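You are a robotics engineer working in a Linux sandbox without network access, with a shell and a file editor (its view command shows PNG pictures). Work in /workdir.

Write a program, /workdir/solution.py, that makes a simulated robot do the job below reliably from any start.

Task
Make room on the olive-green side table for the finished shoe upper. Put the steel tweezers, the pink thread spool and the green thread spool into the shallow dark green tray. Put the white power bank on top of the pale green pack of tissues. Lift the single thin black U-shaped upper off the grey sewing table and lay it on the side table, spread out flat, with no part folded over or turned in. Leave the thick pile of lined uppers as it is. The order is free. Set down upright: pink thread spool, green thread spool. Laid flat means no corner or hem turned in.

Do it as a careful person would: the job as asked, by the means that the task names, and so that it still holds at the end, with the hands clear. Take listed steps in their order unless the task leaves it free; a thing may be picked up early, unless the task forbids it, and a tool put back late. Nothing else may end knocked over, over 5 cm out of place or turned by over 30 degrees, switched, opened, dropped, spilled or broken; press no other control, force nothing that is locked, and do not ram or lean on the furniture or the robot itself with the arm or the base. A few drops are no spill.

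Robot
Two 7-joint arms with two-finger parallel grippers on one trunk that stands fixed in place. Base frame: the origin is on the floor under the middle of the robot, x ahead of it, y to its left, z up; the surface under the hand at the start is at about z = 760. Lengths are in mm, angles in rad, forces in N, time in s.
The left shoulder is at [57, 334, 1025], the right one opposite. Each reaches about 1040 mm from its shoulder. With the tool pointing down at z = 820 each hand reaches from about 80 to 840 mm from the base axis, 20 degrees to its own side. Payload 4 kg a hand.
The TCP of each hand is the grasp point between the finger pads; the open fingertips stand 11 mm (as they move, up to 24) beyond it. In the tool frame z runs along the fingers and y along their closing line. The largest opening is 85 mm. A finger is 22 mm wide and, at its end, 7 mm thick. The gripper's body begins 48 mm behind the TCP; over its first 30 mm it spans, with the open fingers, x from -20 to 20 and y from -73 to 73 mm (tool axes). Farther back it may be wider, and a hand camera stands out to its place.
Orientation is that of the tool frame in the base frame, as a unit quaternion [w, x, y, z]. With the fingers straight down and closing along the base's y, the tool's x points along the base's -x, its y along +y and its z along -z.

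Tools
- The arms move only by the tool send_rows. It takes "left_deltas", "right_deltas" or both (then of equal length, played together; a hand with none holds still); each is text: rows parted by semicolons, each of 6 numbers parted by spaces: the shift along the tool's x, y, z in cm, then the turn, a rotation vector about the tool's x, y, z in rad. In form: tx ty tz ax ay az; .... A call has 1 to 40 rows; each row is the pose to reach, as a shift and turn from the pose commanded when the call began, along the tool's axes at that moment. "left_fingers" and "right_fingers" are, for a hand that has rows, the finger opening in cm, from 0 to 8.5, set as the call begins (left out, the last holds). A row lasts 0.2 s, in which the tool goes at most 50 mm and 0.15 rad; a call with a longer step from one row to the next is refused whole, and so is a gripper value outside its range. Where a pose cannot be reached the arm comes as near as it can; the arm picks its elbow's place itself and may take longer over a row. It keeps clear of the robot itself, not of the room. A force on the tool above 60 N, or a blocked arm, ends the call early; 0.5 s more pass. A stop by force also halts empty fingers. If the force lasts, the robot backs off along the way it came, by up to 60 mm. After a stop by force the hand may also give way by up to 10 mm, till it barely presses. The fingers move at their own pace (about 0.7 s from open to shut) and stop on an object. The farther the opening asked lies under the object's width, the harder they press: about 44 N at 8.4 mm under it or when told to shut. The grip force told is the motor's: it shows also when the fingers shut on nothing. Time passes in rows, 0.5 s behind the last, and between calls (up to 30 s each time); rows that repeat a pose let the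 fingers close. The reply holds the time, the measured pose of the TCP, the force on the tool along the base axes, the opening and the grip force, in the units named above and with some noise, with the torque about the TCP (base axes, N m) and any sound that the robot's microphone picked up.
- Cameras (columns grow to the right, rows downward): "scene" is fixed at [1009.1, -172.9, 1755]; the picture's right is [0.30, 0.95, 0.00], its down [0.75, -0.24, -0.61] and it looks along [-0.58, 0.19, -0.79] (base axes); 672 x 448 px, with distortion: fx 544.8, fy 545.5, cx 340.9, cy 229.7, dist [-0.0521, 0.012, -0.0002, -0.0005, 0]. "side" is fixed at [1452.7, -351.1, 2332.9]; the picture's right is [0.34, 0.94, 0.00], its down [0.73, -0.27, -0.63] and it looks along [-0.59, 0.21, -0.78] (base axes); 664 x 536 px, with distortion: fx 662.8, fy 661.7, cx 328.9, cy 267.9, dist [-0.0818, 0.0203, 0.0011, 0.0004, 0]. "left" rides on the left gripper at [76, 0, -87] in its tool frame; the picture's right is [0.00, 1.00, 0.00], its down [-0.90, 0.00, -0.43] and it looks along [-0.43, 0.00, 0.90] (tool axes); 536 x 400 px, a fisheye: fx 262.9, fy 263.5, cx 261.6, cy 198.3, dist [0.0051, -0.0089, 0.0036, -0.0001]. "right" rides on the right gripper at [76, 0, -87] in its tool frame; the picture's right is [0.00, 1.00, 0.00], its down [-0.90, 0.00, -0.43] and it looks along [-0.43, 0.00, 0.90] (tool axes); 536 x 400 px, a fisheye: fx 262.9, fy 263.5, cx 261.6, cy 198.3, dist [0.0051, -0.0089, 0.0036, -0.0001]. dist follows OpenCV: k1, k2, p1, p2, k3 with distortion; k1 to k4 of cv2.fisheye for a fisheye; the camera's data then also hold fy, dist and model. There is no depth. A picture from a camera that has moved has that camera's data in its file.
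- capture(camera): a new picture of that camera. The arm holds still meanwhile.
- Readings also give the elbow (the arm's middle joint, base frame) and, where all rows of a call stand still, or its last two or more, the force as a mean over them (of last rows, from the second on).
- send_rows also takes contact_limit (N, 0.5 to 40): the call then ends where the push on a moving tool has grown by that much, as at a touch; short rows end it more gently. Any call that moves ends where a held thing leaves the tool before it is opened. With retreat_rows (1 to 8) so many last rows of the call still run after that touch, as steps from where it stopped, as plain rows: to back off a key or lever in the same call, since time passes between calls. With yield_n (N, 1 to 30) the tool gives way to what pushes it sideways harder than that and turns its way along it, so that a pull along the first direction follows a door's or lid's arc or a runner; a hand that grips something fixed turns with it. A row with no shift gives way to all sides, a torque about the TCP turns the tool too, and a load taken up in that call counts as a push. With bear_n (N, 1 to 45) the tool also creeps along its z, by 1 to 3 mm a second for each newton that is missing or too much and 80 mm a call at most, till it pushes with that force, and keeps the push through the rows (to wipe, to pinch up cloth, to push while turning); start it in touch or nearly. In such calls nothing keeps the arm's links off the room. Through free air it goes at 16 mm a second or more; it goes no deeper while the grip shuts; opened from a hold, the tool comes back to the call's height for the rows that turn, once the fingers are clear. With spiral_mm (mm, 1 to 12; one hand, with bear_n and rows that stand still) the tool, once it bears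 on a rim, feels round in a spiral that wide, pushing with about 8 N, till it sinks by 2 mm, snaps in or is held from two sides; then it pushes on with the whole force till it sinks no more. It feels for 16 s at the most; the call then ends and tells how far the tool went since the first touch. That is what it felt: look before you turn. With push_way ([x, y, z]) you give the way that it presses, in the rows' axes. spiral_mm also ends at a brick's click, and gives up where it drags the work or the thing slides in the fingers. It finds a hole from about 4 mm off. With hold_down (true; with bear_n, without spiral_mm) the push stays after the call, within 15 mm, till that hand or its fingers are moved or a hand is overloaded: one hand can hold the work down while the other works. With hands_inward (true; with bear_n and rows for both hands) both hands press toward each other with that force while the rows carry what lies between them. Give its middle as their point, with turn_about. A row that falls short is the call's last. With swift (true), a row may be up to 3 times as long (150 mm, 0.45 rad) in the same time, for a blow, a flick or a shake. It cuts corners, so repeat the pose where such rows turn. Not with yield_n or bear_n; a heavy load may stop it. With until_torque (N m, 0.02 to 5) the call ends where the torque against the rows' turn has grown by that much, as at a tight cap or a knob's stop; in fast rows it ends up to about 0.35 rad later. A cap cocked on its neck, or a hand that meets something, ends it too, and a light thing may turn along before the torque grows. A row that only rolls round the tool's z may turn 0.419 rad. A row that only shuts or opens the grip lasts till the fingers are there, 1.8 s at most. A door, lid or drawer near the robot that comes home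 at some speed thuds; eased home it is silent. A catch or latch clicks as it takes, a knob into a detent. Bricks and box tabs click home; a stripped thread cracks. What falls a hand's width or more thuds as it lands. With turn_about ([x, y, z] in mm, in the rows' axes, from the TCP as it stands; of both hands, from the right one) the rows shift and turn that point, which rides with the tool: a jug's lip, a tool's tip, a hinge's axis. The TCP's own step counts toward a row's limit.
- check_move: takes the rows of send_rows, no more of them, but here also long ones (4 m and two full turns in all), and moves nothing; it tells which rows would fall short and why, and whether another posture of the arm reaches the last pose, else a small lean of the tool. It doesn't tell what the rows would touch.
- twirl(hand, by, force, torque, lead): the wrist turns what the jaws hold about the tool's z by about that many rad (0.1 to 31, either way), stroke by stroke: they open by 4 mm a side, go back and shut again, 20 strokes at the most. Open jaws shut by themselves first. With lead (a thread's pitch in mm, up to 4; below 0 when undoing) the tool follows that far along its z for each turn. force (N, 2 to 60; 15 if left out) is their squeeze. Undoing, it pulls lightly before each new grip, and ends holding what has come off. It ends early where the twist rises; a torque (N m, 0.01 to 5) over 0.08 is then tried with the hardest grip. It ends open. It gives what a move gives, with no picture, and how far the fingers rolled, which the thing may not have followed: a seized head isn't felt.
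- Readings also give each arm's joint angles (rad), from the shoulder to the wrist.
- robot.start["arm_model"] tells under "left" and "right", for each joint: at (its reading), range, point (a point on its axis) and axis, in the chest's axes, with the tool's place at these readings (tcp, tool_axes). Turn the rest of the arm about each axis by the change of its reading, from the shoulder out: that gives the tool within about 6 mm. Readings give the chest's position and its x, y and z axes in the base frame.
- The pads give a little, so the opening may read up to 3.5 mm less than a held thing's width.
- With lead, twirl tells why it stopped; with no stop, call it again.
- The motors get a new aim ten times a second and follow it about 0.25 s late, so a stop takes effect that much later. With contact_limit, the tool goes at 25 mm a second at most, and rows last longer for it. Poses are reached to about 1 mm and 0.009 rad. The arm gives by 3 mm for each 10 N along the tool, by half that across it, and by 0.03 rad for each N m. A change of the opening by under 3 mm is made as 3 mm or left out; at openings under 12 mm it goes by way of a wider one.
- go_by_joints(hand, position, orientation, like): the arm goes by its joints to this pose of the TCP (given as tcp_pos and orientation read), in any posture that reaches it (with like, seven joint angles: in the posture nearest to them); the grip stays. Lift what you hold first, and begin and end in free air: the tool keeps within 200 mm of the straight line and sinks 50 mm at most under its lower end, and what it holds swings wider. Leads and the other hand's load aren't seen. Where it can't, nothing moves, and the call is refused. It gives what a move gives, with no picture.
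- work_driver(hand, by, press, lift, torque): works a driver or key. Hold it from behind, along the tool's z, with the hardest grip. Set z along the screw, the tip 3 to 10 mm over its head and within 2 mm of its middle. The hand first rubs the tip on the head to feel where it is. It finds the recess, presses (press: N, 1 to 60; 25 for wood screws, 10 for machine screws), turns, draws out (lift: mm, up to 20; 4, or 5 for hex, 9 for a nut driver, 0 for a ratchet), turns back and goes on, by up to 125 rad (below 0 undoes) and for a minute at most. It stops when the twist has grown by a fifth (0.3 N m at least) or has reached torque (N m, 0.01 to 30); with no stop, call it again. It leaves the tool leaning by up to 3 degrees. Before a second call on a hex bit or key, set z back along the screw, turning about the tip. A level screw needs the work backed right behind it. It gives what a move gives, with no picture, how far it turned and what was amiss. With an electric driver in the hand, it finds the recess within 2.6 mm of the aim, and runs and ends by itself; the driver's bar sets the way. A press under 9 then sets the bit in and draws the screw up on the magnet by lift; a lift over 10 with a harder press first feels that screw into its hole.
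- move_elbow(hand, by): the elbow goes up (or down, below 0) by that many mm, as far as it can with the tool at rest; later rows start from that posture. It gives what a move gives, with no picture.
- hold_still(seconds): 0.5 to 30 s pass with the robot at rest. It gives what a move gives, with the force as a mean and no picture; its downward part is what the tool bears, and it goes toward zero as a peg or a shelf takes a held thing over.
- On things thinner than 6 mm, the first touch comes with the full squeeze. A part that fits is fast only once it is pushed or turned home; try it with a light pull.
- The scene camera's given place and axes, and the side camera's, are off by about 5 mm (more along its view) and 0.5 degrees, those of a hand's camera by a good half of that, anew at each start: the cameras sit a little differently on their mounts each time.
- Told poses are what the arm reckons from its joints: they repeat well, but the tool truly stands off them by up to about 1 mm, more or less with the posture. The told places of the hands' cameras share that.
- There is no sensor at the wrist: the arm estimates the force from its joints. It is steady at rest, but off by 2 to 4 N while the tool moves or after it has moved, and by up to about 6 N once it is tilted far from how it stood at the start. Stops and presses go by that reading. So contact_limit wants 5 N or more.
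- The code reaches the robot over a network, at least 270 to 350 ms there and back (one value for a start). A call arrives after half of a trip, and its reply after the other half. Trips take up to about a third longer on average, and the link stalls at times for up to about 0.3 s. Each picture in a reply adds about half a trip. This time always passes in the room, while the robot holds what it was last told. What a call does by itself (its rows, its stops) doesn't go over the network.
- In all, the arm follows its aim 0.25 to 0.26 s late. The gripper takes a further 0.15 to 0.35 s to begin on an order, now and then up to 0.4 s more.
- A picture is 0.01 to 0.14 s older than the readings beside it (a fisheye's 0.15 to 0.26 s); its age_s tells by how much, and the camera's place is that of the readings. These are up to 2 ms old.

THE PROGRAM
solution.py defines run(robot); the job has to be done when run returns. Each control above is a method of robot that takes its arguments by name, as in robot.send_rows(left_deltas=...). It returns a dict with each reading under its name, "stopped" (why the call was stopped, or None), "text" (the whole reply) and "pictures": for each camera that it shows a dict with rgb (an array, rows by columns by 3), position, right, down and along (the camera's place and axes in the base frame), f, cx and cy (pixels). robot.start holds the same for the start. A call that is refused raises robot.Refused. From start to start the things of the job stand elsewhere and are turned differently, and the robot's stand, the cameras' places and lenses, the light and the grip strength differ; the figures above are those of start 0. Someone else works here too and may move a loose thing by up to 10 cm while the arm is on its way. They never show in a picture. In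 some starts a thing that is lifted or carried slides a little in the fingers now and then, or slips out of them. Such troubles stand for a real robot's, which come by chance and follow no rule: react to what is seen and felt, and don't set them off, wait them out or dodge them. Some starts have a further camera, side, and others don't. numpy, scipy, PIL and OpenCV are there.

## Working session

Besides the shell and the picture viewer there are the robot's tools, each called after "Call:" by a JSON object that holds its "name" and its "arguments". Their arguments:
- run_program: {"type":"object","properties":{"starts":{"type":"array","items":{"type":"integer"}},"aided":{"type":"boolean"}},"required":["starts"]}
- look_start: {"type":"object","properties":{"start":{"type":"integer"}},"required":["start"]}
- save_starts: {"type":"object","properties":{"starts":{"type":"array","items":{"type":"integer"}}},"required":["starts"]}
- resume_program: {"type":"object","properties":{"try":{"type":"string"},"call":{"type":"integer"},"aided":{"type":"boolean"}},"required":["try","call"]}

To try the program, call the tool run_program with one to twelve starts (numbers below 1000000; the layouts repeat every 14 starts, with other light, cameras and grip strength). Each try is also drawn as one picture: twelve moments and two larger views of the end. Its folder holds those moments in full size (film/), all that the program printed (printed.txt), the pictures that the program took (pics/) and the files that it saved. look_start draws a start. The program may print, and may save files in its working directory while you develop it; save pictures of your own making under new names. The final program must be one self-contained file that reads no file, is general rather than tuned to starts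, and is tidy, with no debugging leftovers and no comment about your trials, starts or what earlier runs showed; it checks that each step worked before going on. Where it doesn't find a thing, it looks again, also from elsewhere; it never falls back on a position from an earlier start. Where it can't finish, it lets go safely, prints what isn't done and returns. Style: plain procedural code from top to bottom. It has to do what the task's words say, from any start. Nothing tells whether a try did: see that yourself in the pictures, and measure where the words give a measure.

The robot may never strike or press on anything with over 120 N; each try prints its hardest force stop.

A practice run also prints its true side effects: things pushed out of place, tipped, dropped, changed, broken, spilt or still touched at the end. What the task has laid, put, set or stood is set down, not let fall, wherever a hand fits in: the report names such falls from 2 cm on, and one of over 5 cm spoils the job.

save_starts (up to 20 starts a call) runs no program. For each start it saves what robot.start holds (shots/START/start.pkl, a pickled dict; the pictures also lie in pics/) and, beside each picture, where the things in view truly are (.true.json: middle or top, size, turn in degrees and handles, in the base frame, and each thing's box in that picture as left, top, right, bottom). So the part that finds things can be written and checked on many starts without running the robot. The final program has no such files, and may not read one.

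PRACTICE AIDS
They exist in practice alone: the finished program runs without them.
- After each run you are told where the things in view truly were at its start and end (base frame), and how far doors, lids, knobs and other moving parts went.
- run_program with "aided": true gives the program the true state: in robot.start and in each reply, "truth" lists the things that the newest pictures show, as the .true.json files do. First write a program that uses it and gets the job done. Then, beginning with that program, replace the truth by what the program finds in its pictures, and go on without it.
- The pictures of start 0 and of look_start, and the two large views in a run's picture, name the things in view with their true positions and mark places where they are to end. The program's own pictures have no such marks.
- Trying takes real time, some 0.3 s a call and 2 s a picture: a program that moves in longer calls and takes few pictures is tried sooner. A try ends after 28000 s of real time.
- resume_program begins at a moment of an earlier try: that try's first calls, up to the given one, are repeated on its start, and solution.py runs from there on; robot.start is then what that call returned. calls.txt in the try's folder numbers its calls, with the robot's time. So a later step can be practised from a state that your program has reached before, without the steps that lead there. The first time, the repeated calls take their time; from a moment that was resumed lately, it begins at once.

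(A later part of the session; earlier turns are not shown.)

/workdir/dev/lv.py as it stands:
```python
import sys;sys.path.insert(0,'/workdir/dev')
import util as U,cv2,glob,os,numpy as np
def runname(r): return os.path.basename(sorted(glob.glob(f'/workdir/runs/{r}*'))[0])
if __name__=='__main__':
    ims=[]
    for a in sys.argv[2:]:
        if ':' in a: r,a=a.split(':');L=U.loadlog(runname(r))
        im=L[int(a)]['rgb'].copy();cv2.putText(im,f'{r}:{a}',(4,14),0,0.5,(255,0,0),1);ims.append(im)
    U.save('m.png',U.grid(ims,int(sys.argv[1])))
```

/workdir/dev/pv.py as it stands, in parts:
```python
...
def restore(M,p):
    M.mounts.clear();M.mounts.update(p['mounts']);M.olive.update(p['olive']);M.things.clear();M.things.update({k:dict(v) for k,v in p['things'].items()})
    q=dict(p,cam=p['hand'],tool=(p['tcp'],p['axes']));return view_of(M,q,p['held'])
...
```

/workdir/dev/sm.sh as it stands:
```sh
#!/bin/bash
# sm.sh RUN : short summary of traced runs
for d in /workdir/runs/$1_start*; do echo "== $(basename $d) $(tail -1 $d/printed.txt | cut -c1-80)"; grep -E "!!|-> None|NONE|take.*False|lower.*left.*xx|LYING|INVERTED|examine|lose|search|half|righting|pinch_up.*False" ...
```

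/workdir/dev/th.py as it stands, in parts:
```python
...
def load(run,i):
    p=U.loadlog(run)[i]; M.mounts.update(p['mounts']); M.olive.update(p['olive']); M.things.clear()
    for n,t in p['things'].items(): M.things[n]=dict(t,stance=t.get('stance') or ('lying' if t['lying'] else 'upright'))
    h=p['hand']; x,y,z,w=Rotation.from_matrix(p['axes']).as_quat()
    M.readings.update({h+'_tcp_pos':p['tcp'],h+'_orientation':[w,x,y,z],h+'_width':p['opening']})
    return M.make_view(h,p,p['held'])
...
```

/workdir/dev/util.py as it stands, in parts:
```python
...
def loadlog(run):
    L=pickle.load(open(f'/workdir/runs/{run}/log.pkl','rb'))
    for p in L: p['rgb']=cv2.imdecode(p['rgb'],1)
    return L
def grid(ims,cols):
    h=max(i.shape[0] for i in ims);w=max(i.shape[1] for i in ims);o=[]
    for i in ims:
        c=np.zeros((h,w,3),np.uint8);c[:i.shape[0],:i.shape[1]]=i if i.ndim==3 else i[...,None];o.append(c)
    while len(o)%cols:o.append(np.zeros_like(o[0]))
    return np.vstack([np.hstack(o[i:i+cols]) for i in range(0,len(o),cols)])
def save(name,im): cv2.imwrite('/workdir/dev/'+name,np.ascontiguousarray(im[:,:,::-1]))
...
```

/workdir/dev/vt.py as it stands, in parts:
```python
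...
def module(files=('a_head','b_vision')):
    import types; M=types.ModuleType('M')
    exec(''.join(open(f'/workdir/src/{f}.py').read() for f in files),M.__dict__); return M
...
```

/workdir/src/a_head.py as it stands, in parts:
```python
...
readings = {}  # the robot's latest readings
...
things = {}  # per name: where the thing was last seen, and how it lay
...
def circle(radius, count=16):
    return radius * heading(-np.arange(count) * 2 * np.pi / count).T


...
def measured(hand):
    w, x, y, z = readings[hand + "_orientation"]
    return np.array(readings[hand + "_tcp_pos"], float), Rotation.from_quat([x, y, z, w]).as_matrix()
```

Call:
{"name": "run_program", "arguments": {"starts": [42,43,44,45,46,48,51,52], "aided": true}}

```text
start 42: the program ran to its end; ended at 279 s after 105 calls; force stops 0; side effects: none; picture: runs/026_start42/film.png
truly, at the start (base frame, mm): tweezers middle [340.0, 95.0, 764.0], turned -85.0 degrees; bobbin tray middle [310.0, -280.0, 765.0], turned -90.0 degrees; thread spool middle [370.0, 250.0, 781.0], turned -90.0 degrees; thread spool middle [470.0, 150.0, 781.0], turned -90.0 degrees; power bank middle [274.0, 141.0, 770.0], turned -87.0 degrees; pack of tissues middle [370.0, -450.0, 772.0], turned -90.0 degrees; shoe upper middle [574.0, -116.0, 762.0], its own corners [[463.0, -53.0, 762.0], [459.0, -208.0, 762.0], [727.0, -216.0, 762.0], [631.0, 57.0, 762.0]], 100% lying open; side table top [470.0, 400.0, 760.0], turned -90.0 degrees; lined upper middle [674.0, -472.0, 762.0], its own corners [[554.0, -398.0, 762.0], [546.0, -541.0, 762.0], [790.0, -613.0, 762.0], [780.0, -323.0, 761.0]], 100% lying open; lined upper middle [673.0, -484.0, 767.0], its own corners [[552.0, -404.0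, 767.0], [547.0, -547.0, 767.0], [766.0, -641.0, 764.0], [801.0, -353.0, 767.0]], 100% lying open; lined upper middle [676.0, -486.0, 771.0], its own corners [[550.0, -414.0, 771.0], [555.0, -557.0, 771.0], [778.0, -637.0, 770.0], [796.0, -348.0, 771.0]], 100% lying open; lined upper middle [682.0, -488.0, 776.0], its own corners [[559.0, -410.0, 776.0], [558.0, -553.0, 776.0], [778.0, -644.0, 774.0], [808.0, -355.0, 775.0]], 100% lying open; foot lifter middle [489.0, -570.0, 862.0], turned to -0.0 degrees (shut 0.0, open 80.0); foot pressure screw middle [448.0, -587.0, 1019.0], turned to 135.0 degrees (shut 0.0, open 270.0)
truly, at the end (base frame, mm): tweezers middle [286.0, -282.0, 768.0], turned -89.0 degrees; bobbin tray middle [309.0, -280.0, 765.0], turned -90.0 degrees; thread spool middle [329.0, -246.0, 785.0], turned -89.0 degrees; thread spool middle [330.0, -315.0, 785.0], turned -105.0 degrees; power bank middle [373.0, -452.0, 794.0], turned -88.0 degrees; pack of tissues middle [370.0, -450.0, 772.0], turned -90.0 degrees; shoe upper middle [471.0, 401.0, 762.0], its own corners [[370.0, 323.0, 762.0], [507.0, 260.0, 762.0], [625.0, 501.0, 762.0], [331.0, 519.0, 762.0]], 100% lying open; side table top [470.0, 400.0, 760.0], turned -90.0 degrees; foot pressure screw middle [448.0, -587.0, 1019.0], turned to 135.0 degrees (shut 0.0, open 270.0); pre-tension nut middle [363.0, -625.0, 980.0], turned to 135.0 degrees (shut 0.0, open 270.0); foot lifter middle [489.0, -570.0, 862.0], turned to -0.0 degrees (shut 0.0, open 80.0); winder spindle middle [450.0, -775.0, 996.0], turned to 0.0 degrees (shut 0.0, open 360.0); winder latch middle [433.0, -812.0, 1003.0], turned to 0.0 degrees (shut 0.0, open 48.0); presser foot middle [439.0, -588.0, 784.0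], slid to -0.0 (shut 0.0, open 13.0); slide plate middle [430.0, -548.0, 760.0], slid to -0.0 (shut 0.0, open 45.0); seam key middle [456.0, -875.0, 1025.0], slid to -0.0 (shut 0.0, open 3.0)
truly, parts that move: foot lifter turns from 0 (shut) to 80 (open) degrees: -0 at the start, -0 to -0 on the way, -0 at the end; foot pressure screw turns from 0 (shut) to 270 (open) degrees: 135 at the start, 135 to 135 on the way, 135 at the end; pre-tension nut turns from 0 (shut) to 270 (open) degrees: 135 at the start, 135 to 135 on the way, 135 at the end; slide plate slides from 0 (shut) to 45 (open) mm: -0 at the start, -0 to -0 on the way, -0 at the end; presser foot slides from 0 (shut) to 13 (open) mm: -0 at the start, -0 to -0 on the way, -0 at the end; winder spindle turns from 0 (shut) to 360 (open) degrees: 0 at the start, 0 to 0 on the way, 0 at the end; winder latch turns from 0 (shut) to 48 (open) degrees: 0 at the start, 0 to 0 on the way, 0 at the end; needle bar slides from 0 (shut) to 31 (open) mm: 0 at the start, 0 to 0 on the way, 0 at the end
All done.

start 43: the program ran to its end; ended at 252 s after 98 calls; force stops 0; side effects: none; picture: runs/026_start43/film.png
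truly, at the start (base frame, mm): tweezers middle [407.0, 301.0, 764.0], turned -120.0 degrees; bobbin tray middle [323.0, -171.0, 765.0], turned -47.0 degrees; thread spool middle [252.0, 352.0, 781.0], turned 52.0 degrees; thread spool middle [624.0, 166.0, 781.0], turned -172.0 degrees; power bank middle [452.0, 145.0, 770.0], turned -118.0 degrees; pack of tissues middle [325.0, -517.0, 772.0], turned 92.0 degrees; shoe upper middle [574.0, -166.0, 762.0], its own corners [[463.0, -103.0, 762.0], [459.0, -258.0, 762.0], [727.0, -266.0, 762.0], [631.0, 7.0, 762.0]], 100% lying open; side table top [470.0, 350.0, 760.0], turned -90.0 degrees
truly, at the end (base frame, mm): tweezers middle [305.0, -186.0, 768.0], turned 133.0 degrees; bobbin tray middle [323.0, -172.0, 765.0], turned -47.0 degrees; thread spool middle [313.0, -133.0, 785.0], turned -15.0 degrees; thread spool middle [363.0, -186.0, 785.0], turned 160.0 degrees; power bank middle [326.0, -515.0, 794.0], turned -82.0 degrees; pack of tissues middle [325.0, -517.0, 772.0], turned 92.0 degrees; shoe upper middle [477.0, 346.0, 762.0], its own corners [[376.0, 268.0, 762.0], [512.0, 205.0, 762.0], [630.0, 446.0, 762.0], [338.0, 465.0, 762.0]], 100% lying open; side table top [470.0, 350.0, 760.0], turned -90.0 degrees; foot pressure screw middle [448.0, -637.0, 1019.0], turned to 135.0 degrees (shut 0.0, open 270.0); pre-tension nut middle [363.0, -675.0, 980.0], turned to 135.0 degrees (shut 0.0, open 270.0); foot lifter middle [489.0, -620.0, 862.0], turned to -0.0 degrees (shut 0.0, open 80.0); winder spindle middle [450.0, -825.0, 996.0], turned to 0.0 degrees (shut 0.0, open 360.0); winder latch middle [433.0, -862.0, 1003.0], turned to 0.0 degrees (shut 0.0, open 48.0); presser foot middle [439.0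, -638.0, 784.0], slid to -0.0 (shut 0.0, open 13.0); slide plate middle [430.0, -598.0, 760.0], slid to -0.0 (shut 0.0, open 45.0)
truly, parts that move: foot pressure screw turns from 0 (shut) to 270 (open) degrees: 135 at the start, 135 to 135 on the way, 135 at the end; foot lifter turns from 0 (shut) to 80 (open) degrees: -0 at the start, -0 to -0 on the way, -0 at the end; slide plate slides from 0 (shut) to 45 (open) mm: -0 at the start, -0 to -0 on the way, -0 at the end; presser foot slides from 0 (shut) to 13 (open) mm: -0 at the start, -0 to -0 on the way, -0 at the end; pre-tension nut turns from 0 (shut) to 270 (open) degrees: 135 at the start, 135 to 135 on the way, 135 at the end; tension nut turns from 0 (shut) to 270 (open) degrees: 135 at the start, 135 to 135 on the way, 135 at the end; needle bar slides from 0 (shut) to 31 (open) mm: 0 at the start, 0 to 0 on the way, 0 at the end; winder spindle turns from 0 (shut) to 360 (open) degrees: 0 at the start, 0 to 0 on the way, 0 at the end
All done.

start 44: the program ran to its end; ended at 352 s after 139 calls; force stops 0; side effects: none; picture: runs/026_start44/film.png
truly, at the start (base frame, mm): tweezers middle [614.0, 154.0, 764.0], turned -157.0 degrees; bobbin tray middle [431.0, -253.0, 765.0], turned -80.0 degrees; thread spool middle [615.0, 654.0, 781.0], turned 147.0 degrees; thread spool middle [500.0, 216.0, 781.0], turned 54.0 degrees; power bank middle [502.0, 474.0, 770.0], turned 0.0 degrees; pack of tissues middle [571.0, -356.0, 772.0], turned 3.0 degrees; shoe upper middle [674.0, -66.0, 762.0], its own corners [[563.0, -3.0, 762.0], [559.0, -158.0, 762.0], [827.0, -166.0, 762.0], [731.0, 107.0, 762.0]], 100% lying open; side table top [570.0, 450.0, 760.0],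 turned -90.0 degrees
truly, at the end (base frame, mm): tweezers middle [407.0, -256.0, 768.0], turned 100.0 degrees; bobbin tray middle [430.0, -254.0, 765.0], turned -80.0 degrees; thread spool middle [440.0, -217.0, 785.0], turned 167.0 degrees; thread spool middle [457.0, -286.0, 785.0], turned 38.0 degrees; power bank middle [574.0, -357.0, 794.0], turned -88.0 degrees; pack of tissues middle [571.0, -356.0, 772.0], turned 3.0 degrees; shoe upper middle [582.0, 402.0, 762.0], its own corners [[455.0, 410.0, 762.0], [516.0, 273.0, 762.0], [764.0, 376.0, 762.0], [555.0, 580.0, 763.0]], 100% lying open; side table top [570.0, 450.0, 760.0], turned -90.0 degrees; pre-tension nut middle [463.0, -575.0, 980.0], turned to 135.0 degrees (shut 0.0, open 270.0); foot pressure screw middle [548.0, -537.0, 1019.0], turned to 135.0 degrees (shut 0.0, open 270.0); tension nut middle [471.0, -574.0, 877.0], turned to 135.0 degrees (shut 0.0, open 270.0); winder spindle middle [550.0, -725.0, 996.0], turned to 0.0 degrees (shut 0.0, open 360.0); winder latch middle [533.0, -762.0, 1003.0], turned to 0.0 degrees (shut 0.0, open 48.0); foot lifter middle [589.0, -520.0, 862.0], turned to -0.0 degrees (shut 0.0, open 80.0); stitch length dial middle [459.0, -762.0, 892.0], turned to 90.0 degrees (shut 0.0, open 180.0); seam key middle [556.0, -825.0, 1025.0], slid to -0.0 (shut 0.0, open 3.0)
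truly, parts that move: foot pressure screw turns from 0 (shut) to 270 (open) degrees: 135 at the start, 135 to 135 on the way, 135 at the end; foot lifter turns from 0 (shut) to 80 (open) degrees: -0 at the start, -0 to -0 on the way, -0 at the end; tension nut turns from 0 (shut) to 270 (open) degrees: 135 at the start, 135 to 135 on the way, 135 at the end; slide plate slides from 0 (shut) to 45 (open) mm: -0 at the start, -0 to -0 on the way, -0 at the end; presser foot slides from 0 (shut) to 13 (open) mm: -0 at the start, -0 to -0 on the way, -0 at the end; take-up lever turns from 0 (shut) to 45 (open) degrees: 0 at the start, 0 to 0 on the way, 0 at the end; pre-tension nut turns from 0 (shut) to 270 (open) degrees: 135 at the start, 135 to 135 on the way, 135 at the end; winder spindle turns from 0 (shut) to 360 (open) degrees: 0 at the start, 0 to 0 on the way, 0 at the end
All done.

start 45: the program ran to its end; ended at 343 s after 144 calls; force stops 0; side effects: none; picture: runs/026_start45/film.png
truly, at the start (base frame, mm): tweezers middle [279.0, 143.0, 764.0], turned -129.0 degrees; bobbin tray middle [304.0, -99.0, 765.0], turned -178.0 degrees; thread spool middle [419.0, 542.0, 781.0], turned 60.0 degrees; thread spool middle [358.0, 522.0, 781.0], turned -108.0 degrees; power bank middle [494.0, 371.0, 770.0], turned 74.0 degrees; pack of tissues middle [331.0, -322.0, 772.0], turned 90.0 degrees; shoe upper middle [574.0, -66.0, 762.0], its own corners [[463.0, -3.0, 762.0], [459.0, -158.0, 762.0], [727.0, -166.0, 762.0], [631.0, 107.0, 762.0]], 100% lying open; side table top [470.0, 450.0, 760.0], turned -90.0 degrees
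truly, at the end (base frame, mm): tweezers middle [301.0, -77.0, 768.0], turned -178.0 degrees; bobbin tray middle [304.0, -99.0, 765.0], turned -178.0 degrees; thread spool middle [339.0, -118.0, 785.0], turned -147.0 degrees; thread spool middle [271.0, -118.0, 785.0], turned 160.0 degrees; power bank middle [330.0, -312.0, 794.0], turned 89.0 degrees; pack of tissues middle [331.0, -322.0, 772.0], turned 90.0 degrees; shoe upper middle [479.0, 450.0, 762.0], its own corners [[379.0, 371.0, 762.0], [517.0, 309.0, 762.0], [631.0, 553.0, 762.0], [339.0, 568.0, 762.0]], 100% lying open; side table top [470.0, 450.0, 760.0], turned -90.0 degrees; foot pressure screw middle [448.0, -537.0, 1019.0], turned to 135.0 degrees (shut 0.0, open 270.0); pre-tension nut middle [363.0, -575.0, 980.0], turned to 135.0 degrees (shut 0.0, open 270.0); winder spindle middle [450.0, -725.0, 996.0], turned to 0.0 degrees (shut 0.0, open 360.0); winder latch middle [433.0, -762.0, 1003.0], turned to 0.0 degrees (shut 0.0, open 48.0); foot lifter middle [489.0, -520.0, 862.0], turned to -0.0 degrees (shut 0.0, open 80.0); seam key middle [456.0, -825.0, 1025.0], slid to -0.0 (shut 0.0, open 3.0); presser foot middle [439.0, -538.0, 784.0], slid to -0.0 (shut 0.0, open 13.0); tack key middle [456.0, -864.0, 1025.0], slid to -0.0 (shut 0.0, open 3.0)
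truly, parts that move: pre-tension nut turns from 0 (shut) to 270 (open) degrees: 135 at the start, 135 to 135 on the way, 135 at the end; foot lifter turns from 0 (shut) to 80 (open) degrees: -0 at the start, -0 to -0 on the way, -0 at the end; slide plate slides from 0 (shut) to 45 (open) mm: -0 at the start, -0 to -0 on the way, -0 at the end; presser foot slides from 0 (shut) to 13 (open) mm: -0 at the start, -0 to -0 on the way, -0 at the end; foot pressure screw turns from 0 (shut) to 270 (open) degrees: 135 at the start, 135 to 135 on the way, 135 at the end; needle bar slides from 0 (shut) to 31 (open) mm: 0 at the start, 0 to 0 on the way, 0 at the end; stitch length dial turns from 0 (shut) to 180 (open) degrees: 90 at the start, 90 to 90 on the way, 90 at the end; tension nut turns from 0 (shut) to 270 (open) degrees: 135 at the start, 135 to 135 on the way, 135 at the end
All done.

start 46: the program ran to its end; ended at 336 s after 132 calls; force stops 0; side effects: none; picture: runs/026_start46/film.png
truly, at the start (base frame, mm): tweezers middle [438.0, 439.0, 764.0], turned -91.0 degrees; bobbin tray middle [383.0, -306.0, 765.0], turned -128.0 degrees; thread spool middle [517.0, 184.0, 781.0], turned -69.0 degrees; thread spool middle [493.0, 343.0, 781.0], turned -178.0 degrees; power bank middle [432.0, 171.0, 770.0], turned -91.0 degrees; pack of tissues middle [486.0, -508.0, 772.0], turned -75.0 degrees; shoe upper middle [674.0, -167.0, 762.0], its own corners [[563.0, -103.0, 762.0], [559.0, -258.0, 762.0], [827.0, -266.0, 762.0], [731.0, 7.0, 762.0]], 100% lying open; side table top [570.0, 350.0, 760.0], turned -90.0 degrees
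truly, at the end (base frame, mm): tweezers middle [360.0, -291.0, 768.0], turned -129.0 degrees; bobbin tray middle [381.0, -305.0, 765.0], turned -128.0 degrees; thread spool middle [417.0, -291.0, 785.0], turned -80.0 degrees; thread spool middle [371.0, -344.0, 785.0], turned -135.0 degrees; power bank middle [486.0, -509.0, 794.0], turned -75.0 degrees; pack of tissues middle [486.0, -508.0, 772.0], turned -75.0 degrees; shoe upper middle [571.0, 348.0, 762.0], its own corners [[474.0, 265.0, 762.0], [613.0, 208.0, 762.0], [720.0, 454.0, 762.0], [425.0, 459.0, 762.0]], 100% lying open; side table top [570.0, 350.0, 760.0], turned -90.0 degrees; foot pressure screw middle [548.0, -637.0, 1019.0], turned to 135.0 degrees (shut 0.0, open 270.0); take-up lever middle [490.0, -647.0, 969.0], turned to 0.0 degrees (shut 0.0, open 45.0); pre-tension nut middle [463.0, -675.0, 980.0], turned to 135.0 degrees (shut 0.0, open 270.0); tension nut middle [470.0, -674.0, 877.0], turned to 135.0 degrees (shut 0.0, open 270.0); foot lifter middle [589.0, -620.0, 862.0], turned to -0.0 degrees (shut 0.0, open 80.0); winder spindle middle [550.0, -825.0, 996.0], turned to 0.0 degrees (shut 0.0, open 360.0); winder latch middle [533.0, -862.0, 1003.0], turned to 0.0 degrees (shut 0.0, open 48.0); presser foot middle [539.0, -638.0, 784.0], slid to -0.0 (shut 0.0, open 13.0)
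truly, parts that move: foot pressure screw turns from 0 (shut) to 270 (open) degrees: 135 at the start, 135 to 135 on the way, 135 at the end; take-up lever turns from 0 (shut) to 45 (open) degrees: 0 at the start, 0 to 0 on the way, 0 at the end; slide plate slides from 0 (shut) to 45 (open) mm: -0 at the start, -0 to -0 on the way, -0 at the end; foot lifter turns from 0 (shut) to 80 (open) degrees: -0 at the start, -0 to -0 on the way, -0 at the end; presser foot slides from 0 (shut) to 13 (open) mm: -0 at the start, -0 to -0 on the way, -0 at the end; winder spindle turns from 0 (shut) to 360 (open) degrees: 0 at the start, 0 to 0 on the way, 0 at the end; winder latch turns from 0 (shut) to 48 (open) degrees: 0 at the start, 0 to 0 on the way, 0 at the end; tension nut turns from 0 (shut) to 270 (open) degrees: 135 at the start, 135 to 135 on the way, 135 at the end
All done.

start 48: the program ran to its end; ended at 246 s after 99 calls; force stops 0; side effects: none; picture: runs/026_start48/film.png
truly, at the start (base frame, mm): tweezers middle [401.0, 119.0, 764.0], turned -124.0 degrees; bobbin tray middle [305.0, -135.0, 765.0], turned -41.0 degrees; thread spool middle [427.0, 554.0, 781.0], turned 140.0 degrees; thread spool middle [306.0, 377.0, 781.0], turned -50.0 degrees; power bank middle [295.0, 82.0, 770.0], turned 25.0 degrees; pack of tissues middle [264.0, -517.0, 772.0], turned -10.0 degrees; shoe upper middle [574.0, -166.0, 762.0], its own corners [[463.0, -103.0, 762.0], [459.0, -258.0, 762.0], [727.0, -266.0, 762.0], [631.0, 7.0, 762.0]], 100% lying open; side table top [470.0, 350.0, 760.0], turned -90.0 degrees
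truly, at the end (base frame, mm): tweezers middle [291.0, -152.0, 768.0], turned 139.0 degrees; bobbin tray middle [305.0, -135.0, 765.0], turned -41.0 degrees; thread spool middle [292.0, -98.0, 785.0], turned 48.0 degrees; thread spool middle [346.0, -147.0, 785.0], turned -74.0 degrees; power bank middle [266.0, -516.0, 794.0], turned 172.0 degrees; pack of tissues middle [264.0, -517.0, 772.0], turned -10.0 degrees; shoe upper middle [480.0, 349.0, 762.0], its own corners [[379.0, 270.0, 762.0], [515.0, 207.0, 762.0], [634.0, 448.0, 762.0], [339.0, 467.0, 762.0]], 100% lying open; side table top [470.0, 350.0, 760.0], turned -90.0 degrees; foot pressure screw middle [448.0, -637.0, 1019.0], turned to 135.0 degrees (shut 0.0, open 270.0); pre-tension nut middle [363.0, -675.0, 980.0], turned to 135.0 degrees (shut 0.0, open 270.0); foot lifter middle [489.0, -620.0, 862.0], turned to -0.0 degrees (shut 0.0, open 80.0); winder spindle middle [450.0, -825.0, 996.0], turned to 0.0 degrees (shut 0.0, open 360.0); winder latch middle [433.0, -862.0, 1003.0], turned to 0.0 degrees (shut 0.0, open 48.0); presser foot middle [439.0, -638.0, 784.0], slid to -0.0 (shut 0.0, open 13.0); slide plate middle [430.0, -598.0, 760.0], slid to -0.0 (shut 0.0, open 45.0)
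truly, parts that move: foot pressure screw turns from 0 (shut) to 270 (open) degrees: 135 at the start, 135 to 135 on the way, 135 at the end; foot lifter turns from 0 (shut) to 80 (open) degrees: -0 at the start, -0 to -0 on the way, -0 at the end; slide plate slides from 0 (shut) to 45 (open) mm: -0 at the start, -0 to -0 on the way, -0 at the end; presser foot slides from 0 (shut) to 13 (open) mm: -0 at the start, -0 to -0 on the way, -0 at the end; pre-tension nut turns from 0 (shut) to 270 (open) degrees: 135 at the start, 135 to 135 on the way, 135 at the end; tension nut turns from 0 (shut) to 270 (open) degrees: 135 at the start, 135 to 135 on the way, 135 at the end; needle bar slides from 0 (shut) to 31 (open) mm: 0 at the start, 0 to 0 on the way, 0 at the end; winder spindle turns from 0 (shut) to 360 (open) degrees: 0 at the start, 0 to 0 on the way, 0 at the end
All done.

start 51: the program ran to its end; ended at 249 s after 101 calls; force stops 0; side effects: none; picture: runs/026_start51/film.png
truly, at the start (base frame, mm): tweezers middle [282.0, 77.0, 764.0], turned 132.0 degrees; bobbin tray middle [336.0, -360.0, 765.0], turned -87.0 degrees; thread spool middle [402.0, 379.0, 781.0], turned -174.0 degrees; thread spool middle [538.0, 70.0, 781.0], turned 5.0 degrees; power bank middle [334.0, 221.0, 770.0], turned -139.0 degrees; pack of tissues middle [411.0, -526.0, 772.0], turned -90.0 degrees; shoe upper middle [574.0, -166.0, 762.0], its own corners [[463.0, -103.0, 762.0], [459.0, -258.0, 762.0], [727.0, -266.0, 762.0], [631.0, 7.0, 762.0]], 100% lying open; side table top [470.0, 350.0, 760.0], turned -90.0 degrees
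truly, at the end (base frame, mm): tweezers middle [315.0, -362.0, 768.0], turned 94.0 degrees; bobbin tray middle [336.0, -360.0, 765.0], turned -87.0 degrees; thread spool middle [353.0, -323.0, 785.0], turned 113.0 degrees; thread spool middle [357.0, -395.0, 785.0], turned 25.0 degrees; power bank middle [410.0, -517.0, 794.0], turned -88.0 degrees; pack of tissues middle [411.0, -526.0, 772.0], turned -90.0 degrees; shoe upper middle [476.0, 351.0, 762.0], its own corners [[376.0, 273.0, 762.0], [511.0, 210.0, 762.0], [631.0, 451.0, 762.0], [335.0, 469.0, 762.0]], 100% lying open; side table top [470.0, 350.0, 760.0], turned -90.0 degrees; foot pressure screw middle [448.0, -637.0, 1019.0], turned to 135.0 degrees (shut 0.0, open 270.0); pre-tension nut middle [363.0, -675.0, 980.0], turned to 135.0 degrees (shut 0.0, open 270.0); foot lifter middle [489.0, -620.0, 862.0], turned to -0.0 degrees (shut 0.0, open 80.0); winder spindle middle [450.0, -825.0, 996.0], turned to 0.0 degrees (shut 0.0, open 360.0); winder latch middle [433.0, -862.0, 1003.0], turned to 0.0 degrees (shut 0.0, open 48.0); presser foot middle [439.0, -638.0, 784.0], slid to -0.0 (shut 0.0, open 13.0); slide plate middle [430.0, -597.0, 760.0], slid to 0.3 (shut 0.0, open 45.0); seam key middle [456.0, -925.0, 1025.0], slid to -0.0 (shut 0.0, open 3.0)
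truly, parts that move: foot pressure screw turns from 0 (shut) to 270 (open) degrees: 135 at the start, 135 to 135 on the way, 135 at the end; foot lifter turns from 0 (shut) to 80 (open) degrees: -0 at the start, -0 to -0 on the way, -0 at the end; slide plate slides from 0 (shut) to 45 (open) mm: 0 at the start, 0 to 0.3 on the way, 0.3 at the end; presser foot slides from 0 (shut) to 13 (open) mm: -0 at the start, -0 to -0 on the way, -0 at the end; pre-tension nut turns from 0 (shut) to 270 (open) degrees: 135 at the start, 135 to 135 on the way, 135 at the end; winder spindle turns from 0 (shut) to 360 (open) degrees: 0 at the start, 0 to 0 on the way, 0 at the end; winder latch turns from 0 (shut) to 48 (open) degrees: 0 at the start, 0 to 0 on the way, 0 at the end; needle bar slides from 0 (shut) to 31 (open) mm: 0 at the start, 0 to 0 on the way, 0 at the end
All done.

start 52: the program ran to its end; ended at 246 s after 98 calls; force stops 0; side effects: none; picture: runs/026_start52/film.png
truly, at the start (base frame, mm): tweezers middle [404.0, 316.0, 764.0], turned 103.0 degrees; bobbin tray middle [321.0, -87.0, 765.0], turned -100.0 degrees; thread spool middle [529.0, 502.0, 781.0], turned -74.0 degrees; thread spool middle [616.0, 476.0, 781.0], turned -157.0 degrees; power bank middle [371.0, 450.0, 770.0], turned 135.0 degrees; pack of tissues middle [372.0, -312.0, 772.0], turned -177.0 degrees; shoe upper middle [624.0, -117.0, 762.0], its own corners [[513.0, -53.0, 762.0], [509.0, -208.0, 762.0], [777.0, -216.0, 762.0], [681.0, 57.0, 762.0]], 100% lying open; side table top [520.0, 400.0, 760.0], turned -90.0 degrees
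truly, at the end (base frame, mm): tweezers middle [301.0, -82.0, 768.0], turned 81.0 degrees; bobbin tray middle [321.0, -88.0, 765.0], turned -100.0 degrees; thread spool middle [346.0, -57.0, 785.0], turned -72.0 degrees; thread spool middle [331.0, -126.0, 785.0], turned -141.0 degrees; power bank middle [369.0, -311.0, 794.0], turned 5.0 degrees; pack of tissues middle [372.0, -312.0, 772.0], turned -177.0 degrees; shoe upper middle [529.0, 404.0, 762.0], its own corners [[427.0, 327.0, 762.0], [565.0, 262.0, 762.0], [684.0, 503.0, 762.0], [391.0, 524.0, 762.0]], 100% lying open; side table top [520.0, 400.0, 760.0], turned -90.0 degrees; foot pressure screw middle [498.0, -587.0, 1019.0], turned to 135.0 degrees (shut 0.0, open 270.0); pre-tension nut middle [413.0, -625.0, 980.0], turned to 135.0 degrees (shut 0.0, open 270.0); winder spindle middle [500.0, -775.0, 996.0], turned to 0.0 degrees (shut 0.0, open 360.0); foot lifter middle [539.0, -570.0, 862.0], turned to -0.0 degrees (shut 0.0, open 80.0); winder latch middle [483.0, -812.0, 1003.0], turned to 0.0 degrees (shut 0.0, open 48.0); presser foot middle [489.0, -588.0, 784.0], slid to -0.0 (shut 0.0, open 13.0); stitch length dial middle [409.0, -812.0, 892.0], turned to 90.0 degrees (shut 0.0, open 180.0); slide plate middle [480.0, -548.0, 760.0], slid to -0.0 (shut 0.0, open 45.0)
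truly, parts that move: foot pressure screw turns from 0 (shut) to 270 (open) degrees: 135 at the start, 135 to 135 on the way, 135 at the end; pre-tension nut turns from 0 (shut) to 270 (open) degrees: 135 at the start, 135 to 135 on the way, 135 at the end; foot lifter turns from 0 (shut) to 80 (open) degrees: -0 at the start, -0 to -0 on the way, -0 at the end; tension nut turns from 0 (shut) to 270 (open) degrees: 135 at the start, 135 to 135 on the way, 135 at the end; take-up lever turns from 0 (shut) to 45 (open) degrees: 0 at the start, 0 to 0 on the way, 0 at the end; presser foot slides from 0 (shut) to 13 (open) mm: -0 at the start, -0 to -0 on the way, -0 at the end; slide plate slides from 0 (shut) to 45 (open) mm: -0 at the start, -0 to -0 on the way, -0 at the end; needle bar slides from 0 (shut) to 31 (open) mm: 0 at the start, 0 to 0 on the way, 0 at the end
All done.
```

```bash
cd /workdir && dev/sm.sh 026 150 9
```

```text
== 026_start42 All done.
   9.1 straighten  left (430 370 1090 0 0) -> None
  18.1 straighten  right (430 -240 1090 0 0) -> None
 207.9 examine <shoe u 574,-119 yaw 20 s0.96 v1.00> flat True gap 5 toe 0.96 true [574.0, -116.0, 762.0] open 1.0 top 762.0
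 264.2 examine <shoe u 472,401 yaw 87 s0.99 v1.00> flat True gap 7 toe 0.99 true [471.0, 401.0, 762.0] open 1.0 top 766.0
== 026_start43 All done.
   9.3 straighten  left (430 370 1090 0 0) -> None
  18.1 straighten  right (430 -240 1090 0 0) -> None
 183.6 examine <shoe u 576,-168 yaw 19 s0.96 v1.00> flat True gap 6 toe 0.96 true [574.0, -166.0, 762.0] open 1.0 top 762.0
 236.1 examine <shoe u 479,348 yaw 86 s0.99 v1.00> flat True gap 6 toe 0.99 true [477.0, 346.0, 762.0] open 1.0 top 766.0
== 026_start44 All done.
   8.2 straighten  left (430 370 1090 0 0) -> None
  16.7 straighten  right (430 -240 1090 0 0) -> None
  46.3 approach  power bank -> (58.0 left [503 477 782 1.58 0.00] halfway_drop)
  60.1 carry  left power bank [503 477 782 1.58 0.00] halfway_drop -> [424 118 782 0.30 0.00] | z 840.3 w 61.9 F [-1.3, 0.3, -3.4]
 233.3 examine <shoe u 676,-69 yaw 20 s0.96 v1.00> flat True gap 5 toe 0.96 true [674.0, -66.0, 762.0] open 1.0 top 762.0
 286.2 examine <shoe u 566,440 yaw 86 s0.62 v1.00> flat False gap 79 toe None true [580.0, 446.0, 773.0] open 0.98 top 827.0
 336.9 examine <shoe u 584,401 yaw 45 s0.98 v1.00> flat True gap 6 toe 0.98 true [582.0, 402.0, 762.0] open 1.0 top 768.0
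== 026_start45 All done.
   8.6 straighten  left (430 370 1090 0 0) -> None
  16.8 straighten  right (430 -240 1090 0 0) -> None
 128.9 !! send left err 443 [348 -58 855 -0.92 0.00] w 0.0 stopped in row 7 (left hand): the held thing left the tool; the commanded pose is now the m
 128.9 carry  left pink spool [420 541 797 -0.00 0.00] final_drop -> None | z 856.2 w 0.0 F [0.2, 0.4, -1.1]
 135.2   spot  <pink s 357,457 yaw 163 LYING s1.00 v0.95> err -0 -0 tilt 90
 170.8   spot  <pink s 357,458 yaw 160 LYING s1.00 v1.00> err -0 +1 tilt 90
 173.7   spot  <pink s 358,457 yaw 160 LYING s1.00 v1.00> err +1 -0 tilt 90
 173.7 approach  pink spool -> (57.9 left [358 457 787 -0.35 0.00] halfway_drop)
 187.1 carry  left pink spool [358 457 787 -0.35 0.00] halfway_drop -> [408 121 787 -1.85 0.00] | z 843.9 w 16.8 F [0.1, 0.7, 1.3]
== 026_start46 All done.
   8.6 straighten  left (430 370 1090 0 0) -> None
  17.3 straighten  right (430 -240 1090 0 0) -> None
 175.4 !! send left err 346 [389 -256 857 -0.99 0.20] w 0.0 stopped in row 11 (left hand): the held thing left the tool; the commanded pose is now the
 175.4 carry  left green spool [495 343 799 0.02 0.20] final_drop -> None | z 856.2 w 0.0 F [0.3, -0.2, 2.1]
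 182.0   spot  <green  412,95 yaw 179 LYING s0.99 v0.91> err +1 -1 tilt 90
 185.7   spot  <green  409,96 yaw 168 LYING s1.00 v1.00> err -2 +0 tilt 90
 197.8   spot  <green  411,97 yaw 171 LYING s1.00 v1.00> err -0 +1 tilt 90
 197.8 approach  green spool -> (45.6 right [404 98 789 2.98 -0.55] righting_drop)
 212.1 carry  right green spool [404 98 789 2.98 -0.55] righting_drop -> [426 123 788 1.81 1.02] | z 847.0 w 16.8 F [1.8, 0.5, -0.9]
== 026_start48 All done.
   7.8 straighten  left (430 370 1090 0 0) -> None
  16.3 straighten  right (430 -240 1090 0 0) -> None
 177.4 examine <shoe u 577,-166 yaw 20 s0.96 v1.00> flat True gap 5 toe 0.96 true [574.0, -166.0, 762.0] open 1.0 top 762.0
 229.4 examine <shoe u 484,353 yaw 87 s0.99 v1.00> flat True gap 6 toe 0.99 true [480.0, 349.0, 762.0] open 1.0 top 766.0
== 026_start51 All done.
   9.1 straighten  left (430 370 1090 0 0) -> None
  17.7 straighten  right (430 -240 1090 0 0) -> None
  74.5 !! send right err 6 [412 -518 890 0.03 -0.00] w 83.2 None [-0.635, 0.417, -0.199, 1.906, 0.103, 0.829, 0.414] | right joints allow a turn about
  75.7 !! send right err 5 [412 -518 890 0.03 -0.00] w 82.1 None [-0.635, 0.417, -0.199, 1.904, 0.105, 0.831, 0.415] | right joints allow a turn about
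  81.0 !! send right err 10 [291 79 890 -0.86 0.00] w 85.3 None [0.916, 0.538, -0.185, 1.676, 0.124, 0.942, -2.016] | right joints allow a turn about 
 182.6 examine <shoe u 574,-166 yaw 20 s0.96 v1.00> flat True gap 6 toe 0.96 true [574.0, -166.0, 762.0] open 1.0 top 762.0
 235.1 examine <shoe u 475,355 yaw 87 s0.96 v1.00> flat True gap 8 toe 0.96 true [476.0, 351.0, 762.0] open 1.0 top 766.0
== 026_start52 All done.
   8.3 straighten  left (430 370 1090 0 0) -> None
  16.7 straighten  right (430 -240 1090 0 0) -> None
 178.3 examine <shoe u 625,-116 yaw 19 s0.96 v1.00> flat True gap 4 toe 0.96 true [624.0, -117.0, 762.0] open 1.0 top 762.0
 230.6 examine <shoe u 529,407 yaw 85 s0.99 v1.00> flat True gap 6 toe 0.99 true [529.0, 404.0, 762.0] open 1.0 top 766.0
```

View /workdir/runs/026_start44/film.png

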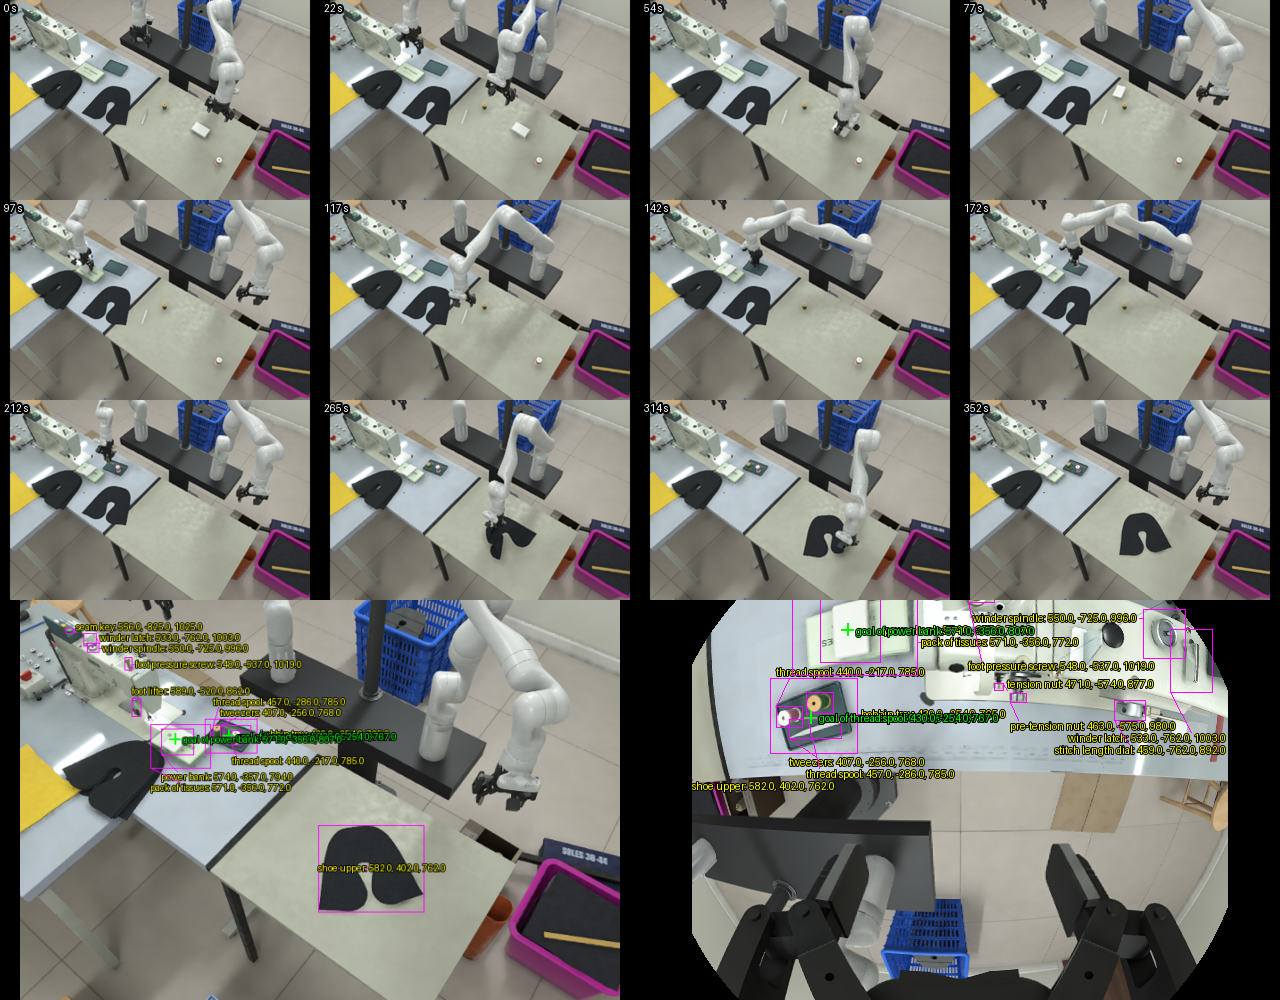

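```bash
cd /workdir && awk '$1>56 && $1<86' runs/026_start51/out.txt | cut -c1-420; sed -n '20,34p' runs/026_start51/calls.txt | cut -c1-200; grep -c . runs/026_start51/calls.txt; grep -h "!! send" runs/02[16]_*/out.txt | grep -v "held thing left" | cut -c1-130
```

```text
  56.8 take  right power bank [336 220 782 -0.87 0.00] -> True | z 840.3 w 61.9 F [2.8, -0.4, 0.1]
  63.8 look#5 right [413 -510 840 0.00 -0.00]
  63.8   spot  <pack o 412,-527 yaw 2 s0.76 v0.44> err +1 -1
  63.8 carry  right power bank [336 220 782 -0.87 0.00] final_drop -> [412 -517 806 0.03 0.00] | z 839.5 w 61.9 F [3.6, 0.4, -2.0]
  68.8 lower  right 806.0 770.0 -> True | z 813.1 w 61.9 F [1.9, -0.2, -0.2]
  74.5 !! send right err 6 [412 -518 890 0.03 -0.00] w 83.2 None [-0.635, 0.417, -0.199, 1.906, 0.103, 0.829, 0.414] | right joints allow a turn about the tool's z of: [4.712, -3.665]
  75.7 !! send right err 5 [412 -518 890 0.03 -0.00] w 82.1 None [-0.635, 0.417, -0.199, 1.904, 0.105, 0.831, 0.415] | right joints allow a turn about the tool's z of: [4.712, -3.665]
  75.7 look#6 right [412 -514 889 0.03 -0.00]
  75.7   spot  <power  412,-515 yaw 1 hi s0.85 v1.00> err +2 +2
  75.7   spot  <pack o 412,-523 yaw -2 s0.69 v0.96> err +1 +3
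  81.0 !! send right err 10 [291 79 890 -0.86 0.00] w 85.3 None [0.916, 0.538, -0.185, 1.676, 0.124, 0.942, -2.016] | right joints allow a turn about the tool's z of: [1.745, -5.934]
  82.2 look#7 right [291 79 890 -0.86 0.00]
  82.2   spot  <tweeze 284,78 yaw 134 s0.91 v1.00> err +2 +0
  82.2 approach  tweezers -> (50.5 right [284 78 785 -0.81 0.00] final_drop)
20 68.8 s send_rows
21 70.5 s send_rows
22 72.5 s send_rows
23 74.5 s send_rows
24 75.7 s send_rows
25 76.0 s capture
26 81.0 s send_rows
27 82.2 s send_rows
28 82.5 s capture
29 85.0 s send_rows
30 89.3 s send_rows
31 90.5 s send_rows
32 92.3 s send_rows
33 94.3 s send_rows
34 98.5 s send_rows
101
 194.2 !! send left err 4 [525 -116 1030 -0.77 0.20] w 85.1 None [0.698, 0.714, -0.145, 0.899, 0.106, 1.339, -0.058] | left joints
  57.9 !! send right err 4 [413 198 779 1.93 0.00] w 30.7 None [0.81, 1.065, -0.408, 1.04, 0.396, 1.103, 0.73] | right joints allo
  74.5 !! send right err 6 [412 -518 890 0.03 -0.00] w 83.2 None [-0.635, 0.417, -0.199, 1.906, 0.103, 0.829, 0.414] | right joint
  75.7 !! send right err 5 [412 -518 890 0.03 -0.00] w 82.1 None [-0.635, 0.417, -0.199, 1.904, 0.105, 0.831, 0.415] | right joint
  81.0 !! send right err 10 [291 79 890 -0.86 0.00] w 85.3 None [0.916, 0.538, -0.185, 1.676, 0.124, 0.942, -2.016] | right joints
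```

```bash
cd /workdir && ls runs/026_start51/film/ | head -20; cd dev && python - <<'EOF'
from pv import *
import glob
M=module(('a_head','b_vision','c_motion'))
L=U.loadlog('026_start51'); ims=[]
print(L[6]['things']['side table'])
for k in (5,6):
    v=restore(M,L[k]); im=L[k]['rgb'].copy()
    t=M.things['side table']; y0=t['xy'][1]-345-550; print('model face y',y0)
    ims.append(im)
f=sorted(glob.glob('/workdir/runs/026_start51/film/*'))
for n in f[2:4]:
    a=cv2.imread(n)[...,::-1]; ims.append(cv2.resize(a,(536,400)))
U.save('m.png',U.grid(ims,2))
EOF
```

```text
00_0s.png
01_23s.png
02_50s.png
03_69s.png
04_89s.png
05_101s.png
06_124s.png
07_139s.png
08_164s.png
09_195s.png
10_217s.png
11_249s.png
{'xy': array([484.8, 302. ]), 'yaw': np.float64(0.0), 'score': 0.7735264481250982, 'seen': np.float64(0.9640623403168134), 'name': 'side table', 'stance': 'upright', 'floor': 760.0}
model face y -593.0
model face y -593.0
```

View /workdir/dev/m.png

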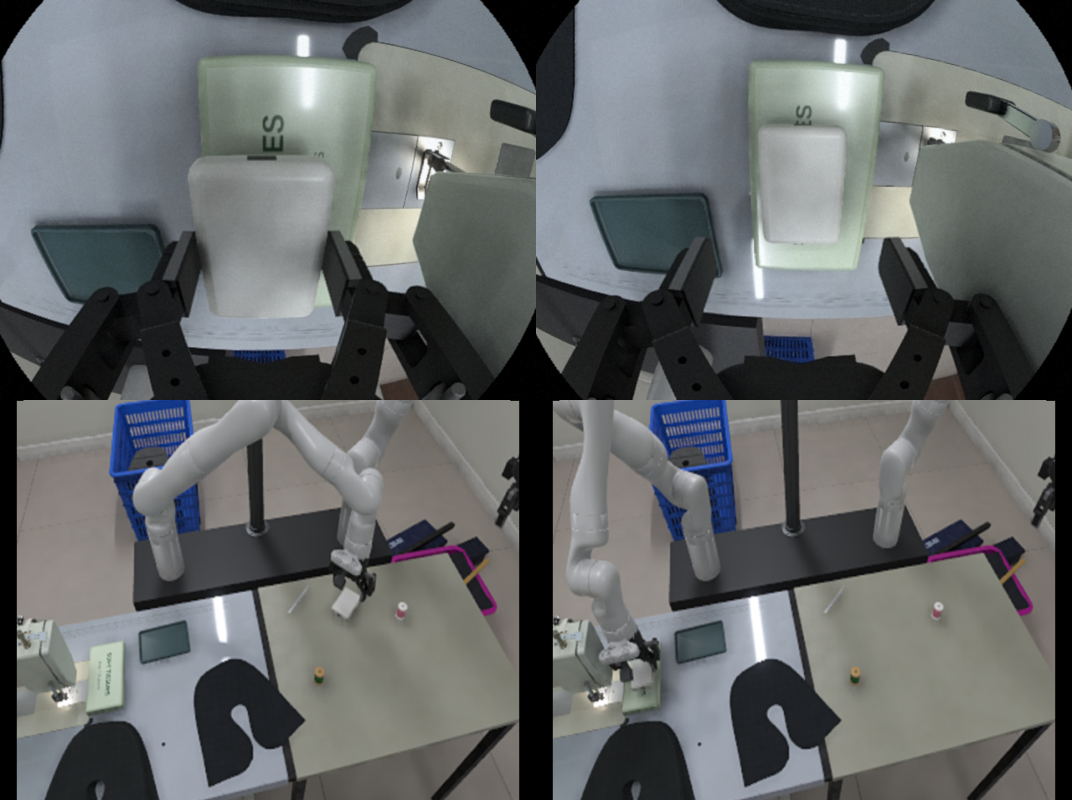

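```bash
cd /workdir/dev && python - <<'EOF'
from pv import *
M=module(('a_head','b_vision','c_motion'))
ims=[]
for s,cam,h in ((0,'scene','right'),(0,'scene','left'),(9,'scene','right'),(2,'scene','left')):
    st=U.load(s); p=st['pictures'][cam]; M.readings.update(st); tcp,R=M.measured(h)
    def pr(P):
        q=(tcp+np.array(P,float)@R.T-np.array(p['position']))@np.array([p['right'],p['down'],p['along']]).T
        x=q[:,:2]/q[:,2:]; r2=(x**2).sum(1,keepdims=True); d=p['dist']; x=x*(1+d[0]*r2+d[1]*r2**2)
        return x*(p['f'],p['fy'])+(p['cx'],p['cy'])
    c=pr([(30,0,-90)])[0].astype(int); im=cv2.copyMakeBorder(p['rgb'],80,80,80,80,0)[c[1]:c[1]+160,c[0]:c[0]+160]
    im=cv2.resize(im,None,fx=3,fy=3,interpolation=cv2.INTER_CUBIC)
    for P,col in ((M.HAND_HULL,(255,0,0)),([(100,y,-90) for y in (-50,50)],(0,255,0))):
        for u in (pr(P)-c+80)*3: cv2.circle(im,tuple(u.astype(int)),2,col,-1)
    ims.append(im)
U.save('m.png',U.grid(ims,2))
EOF
```

```text
(no output)
```

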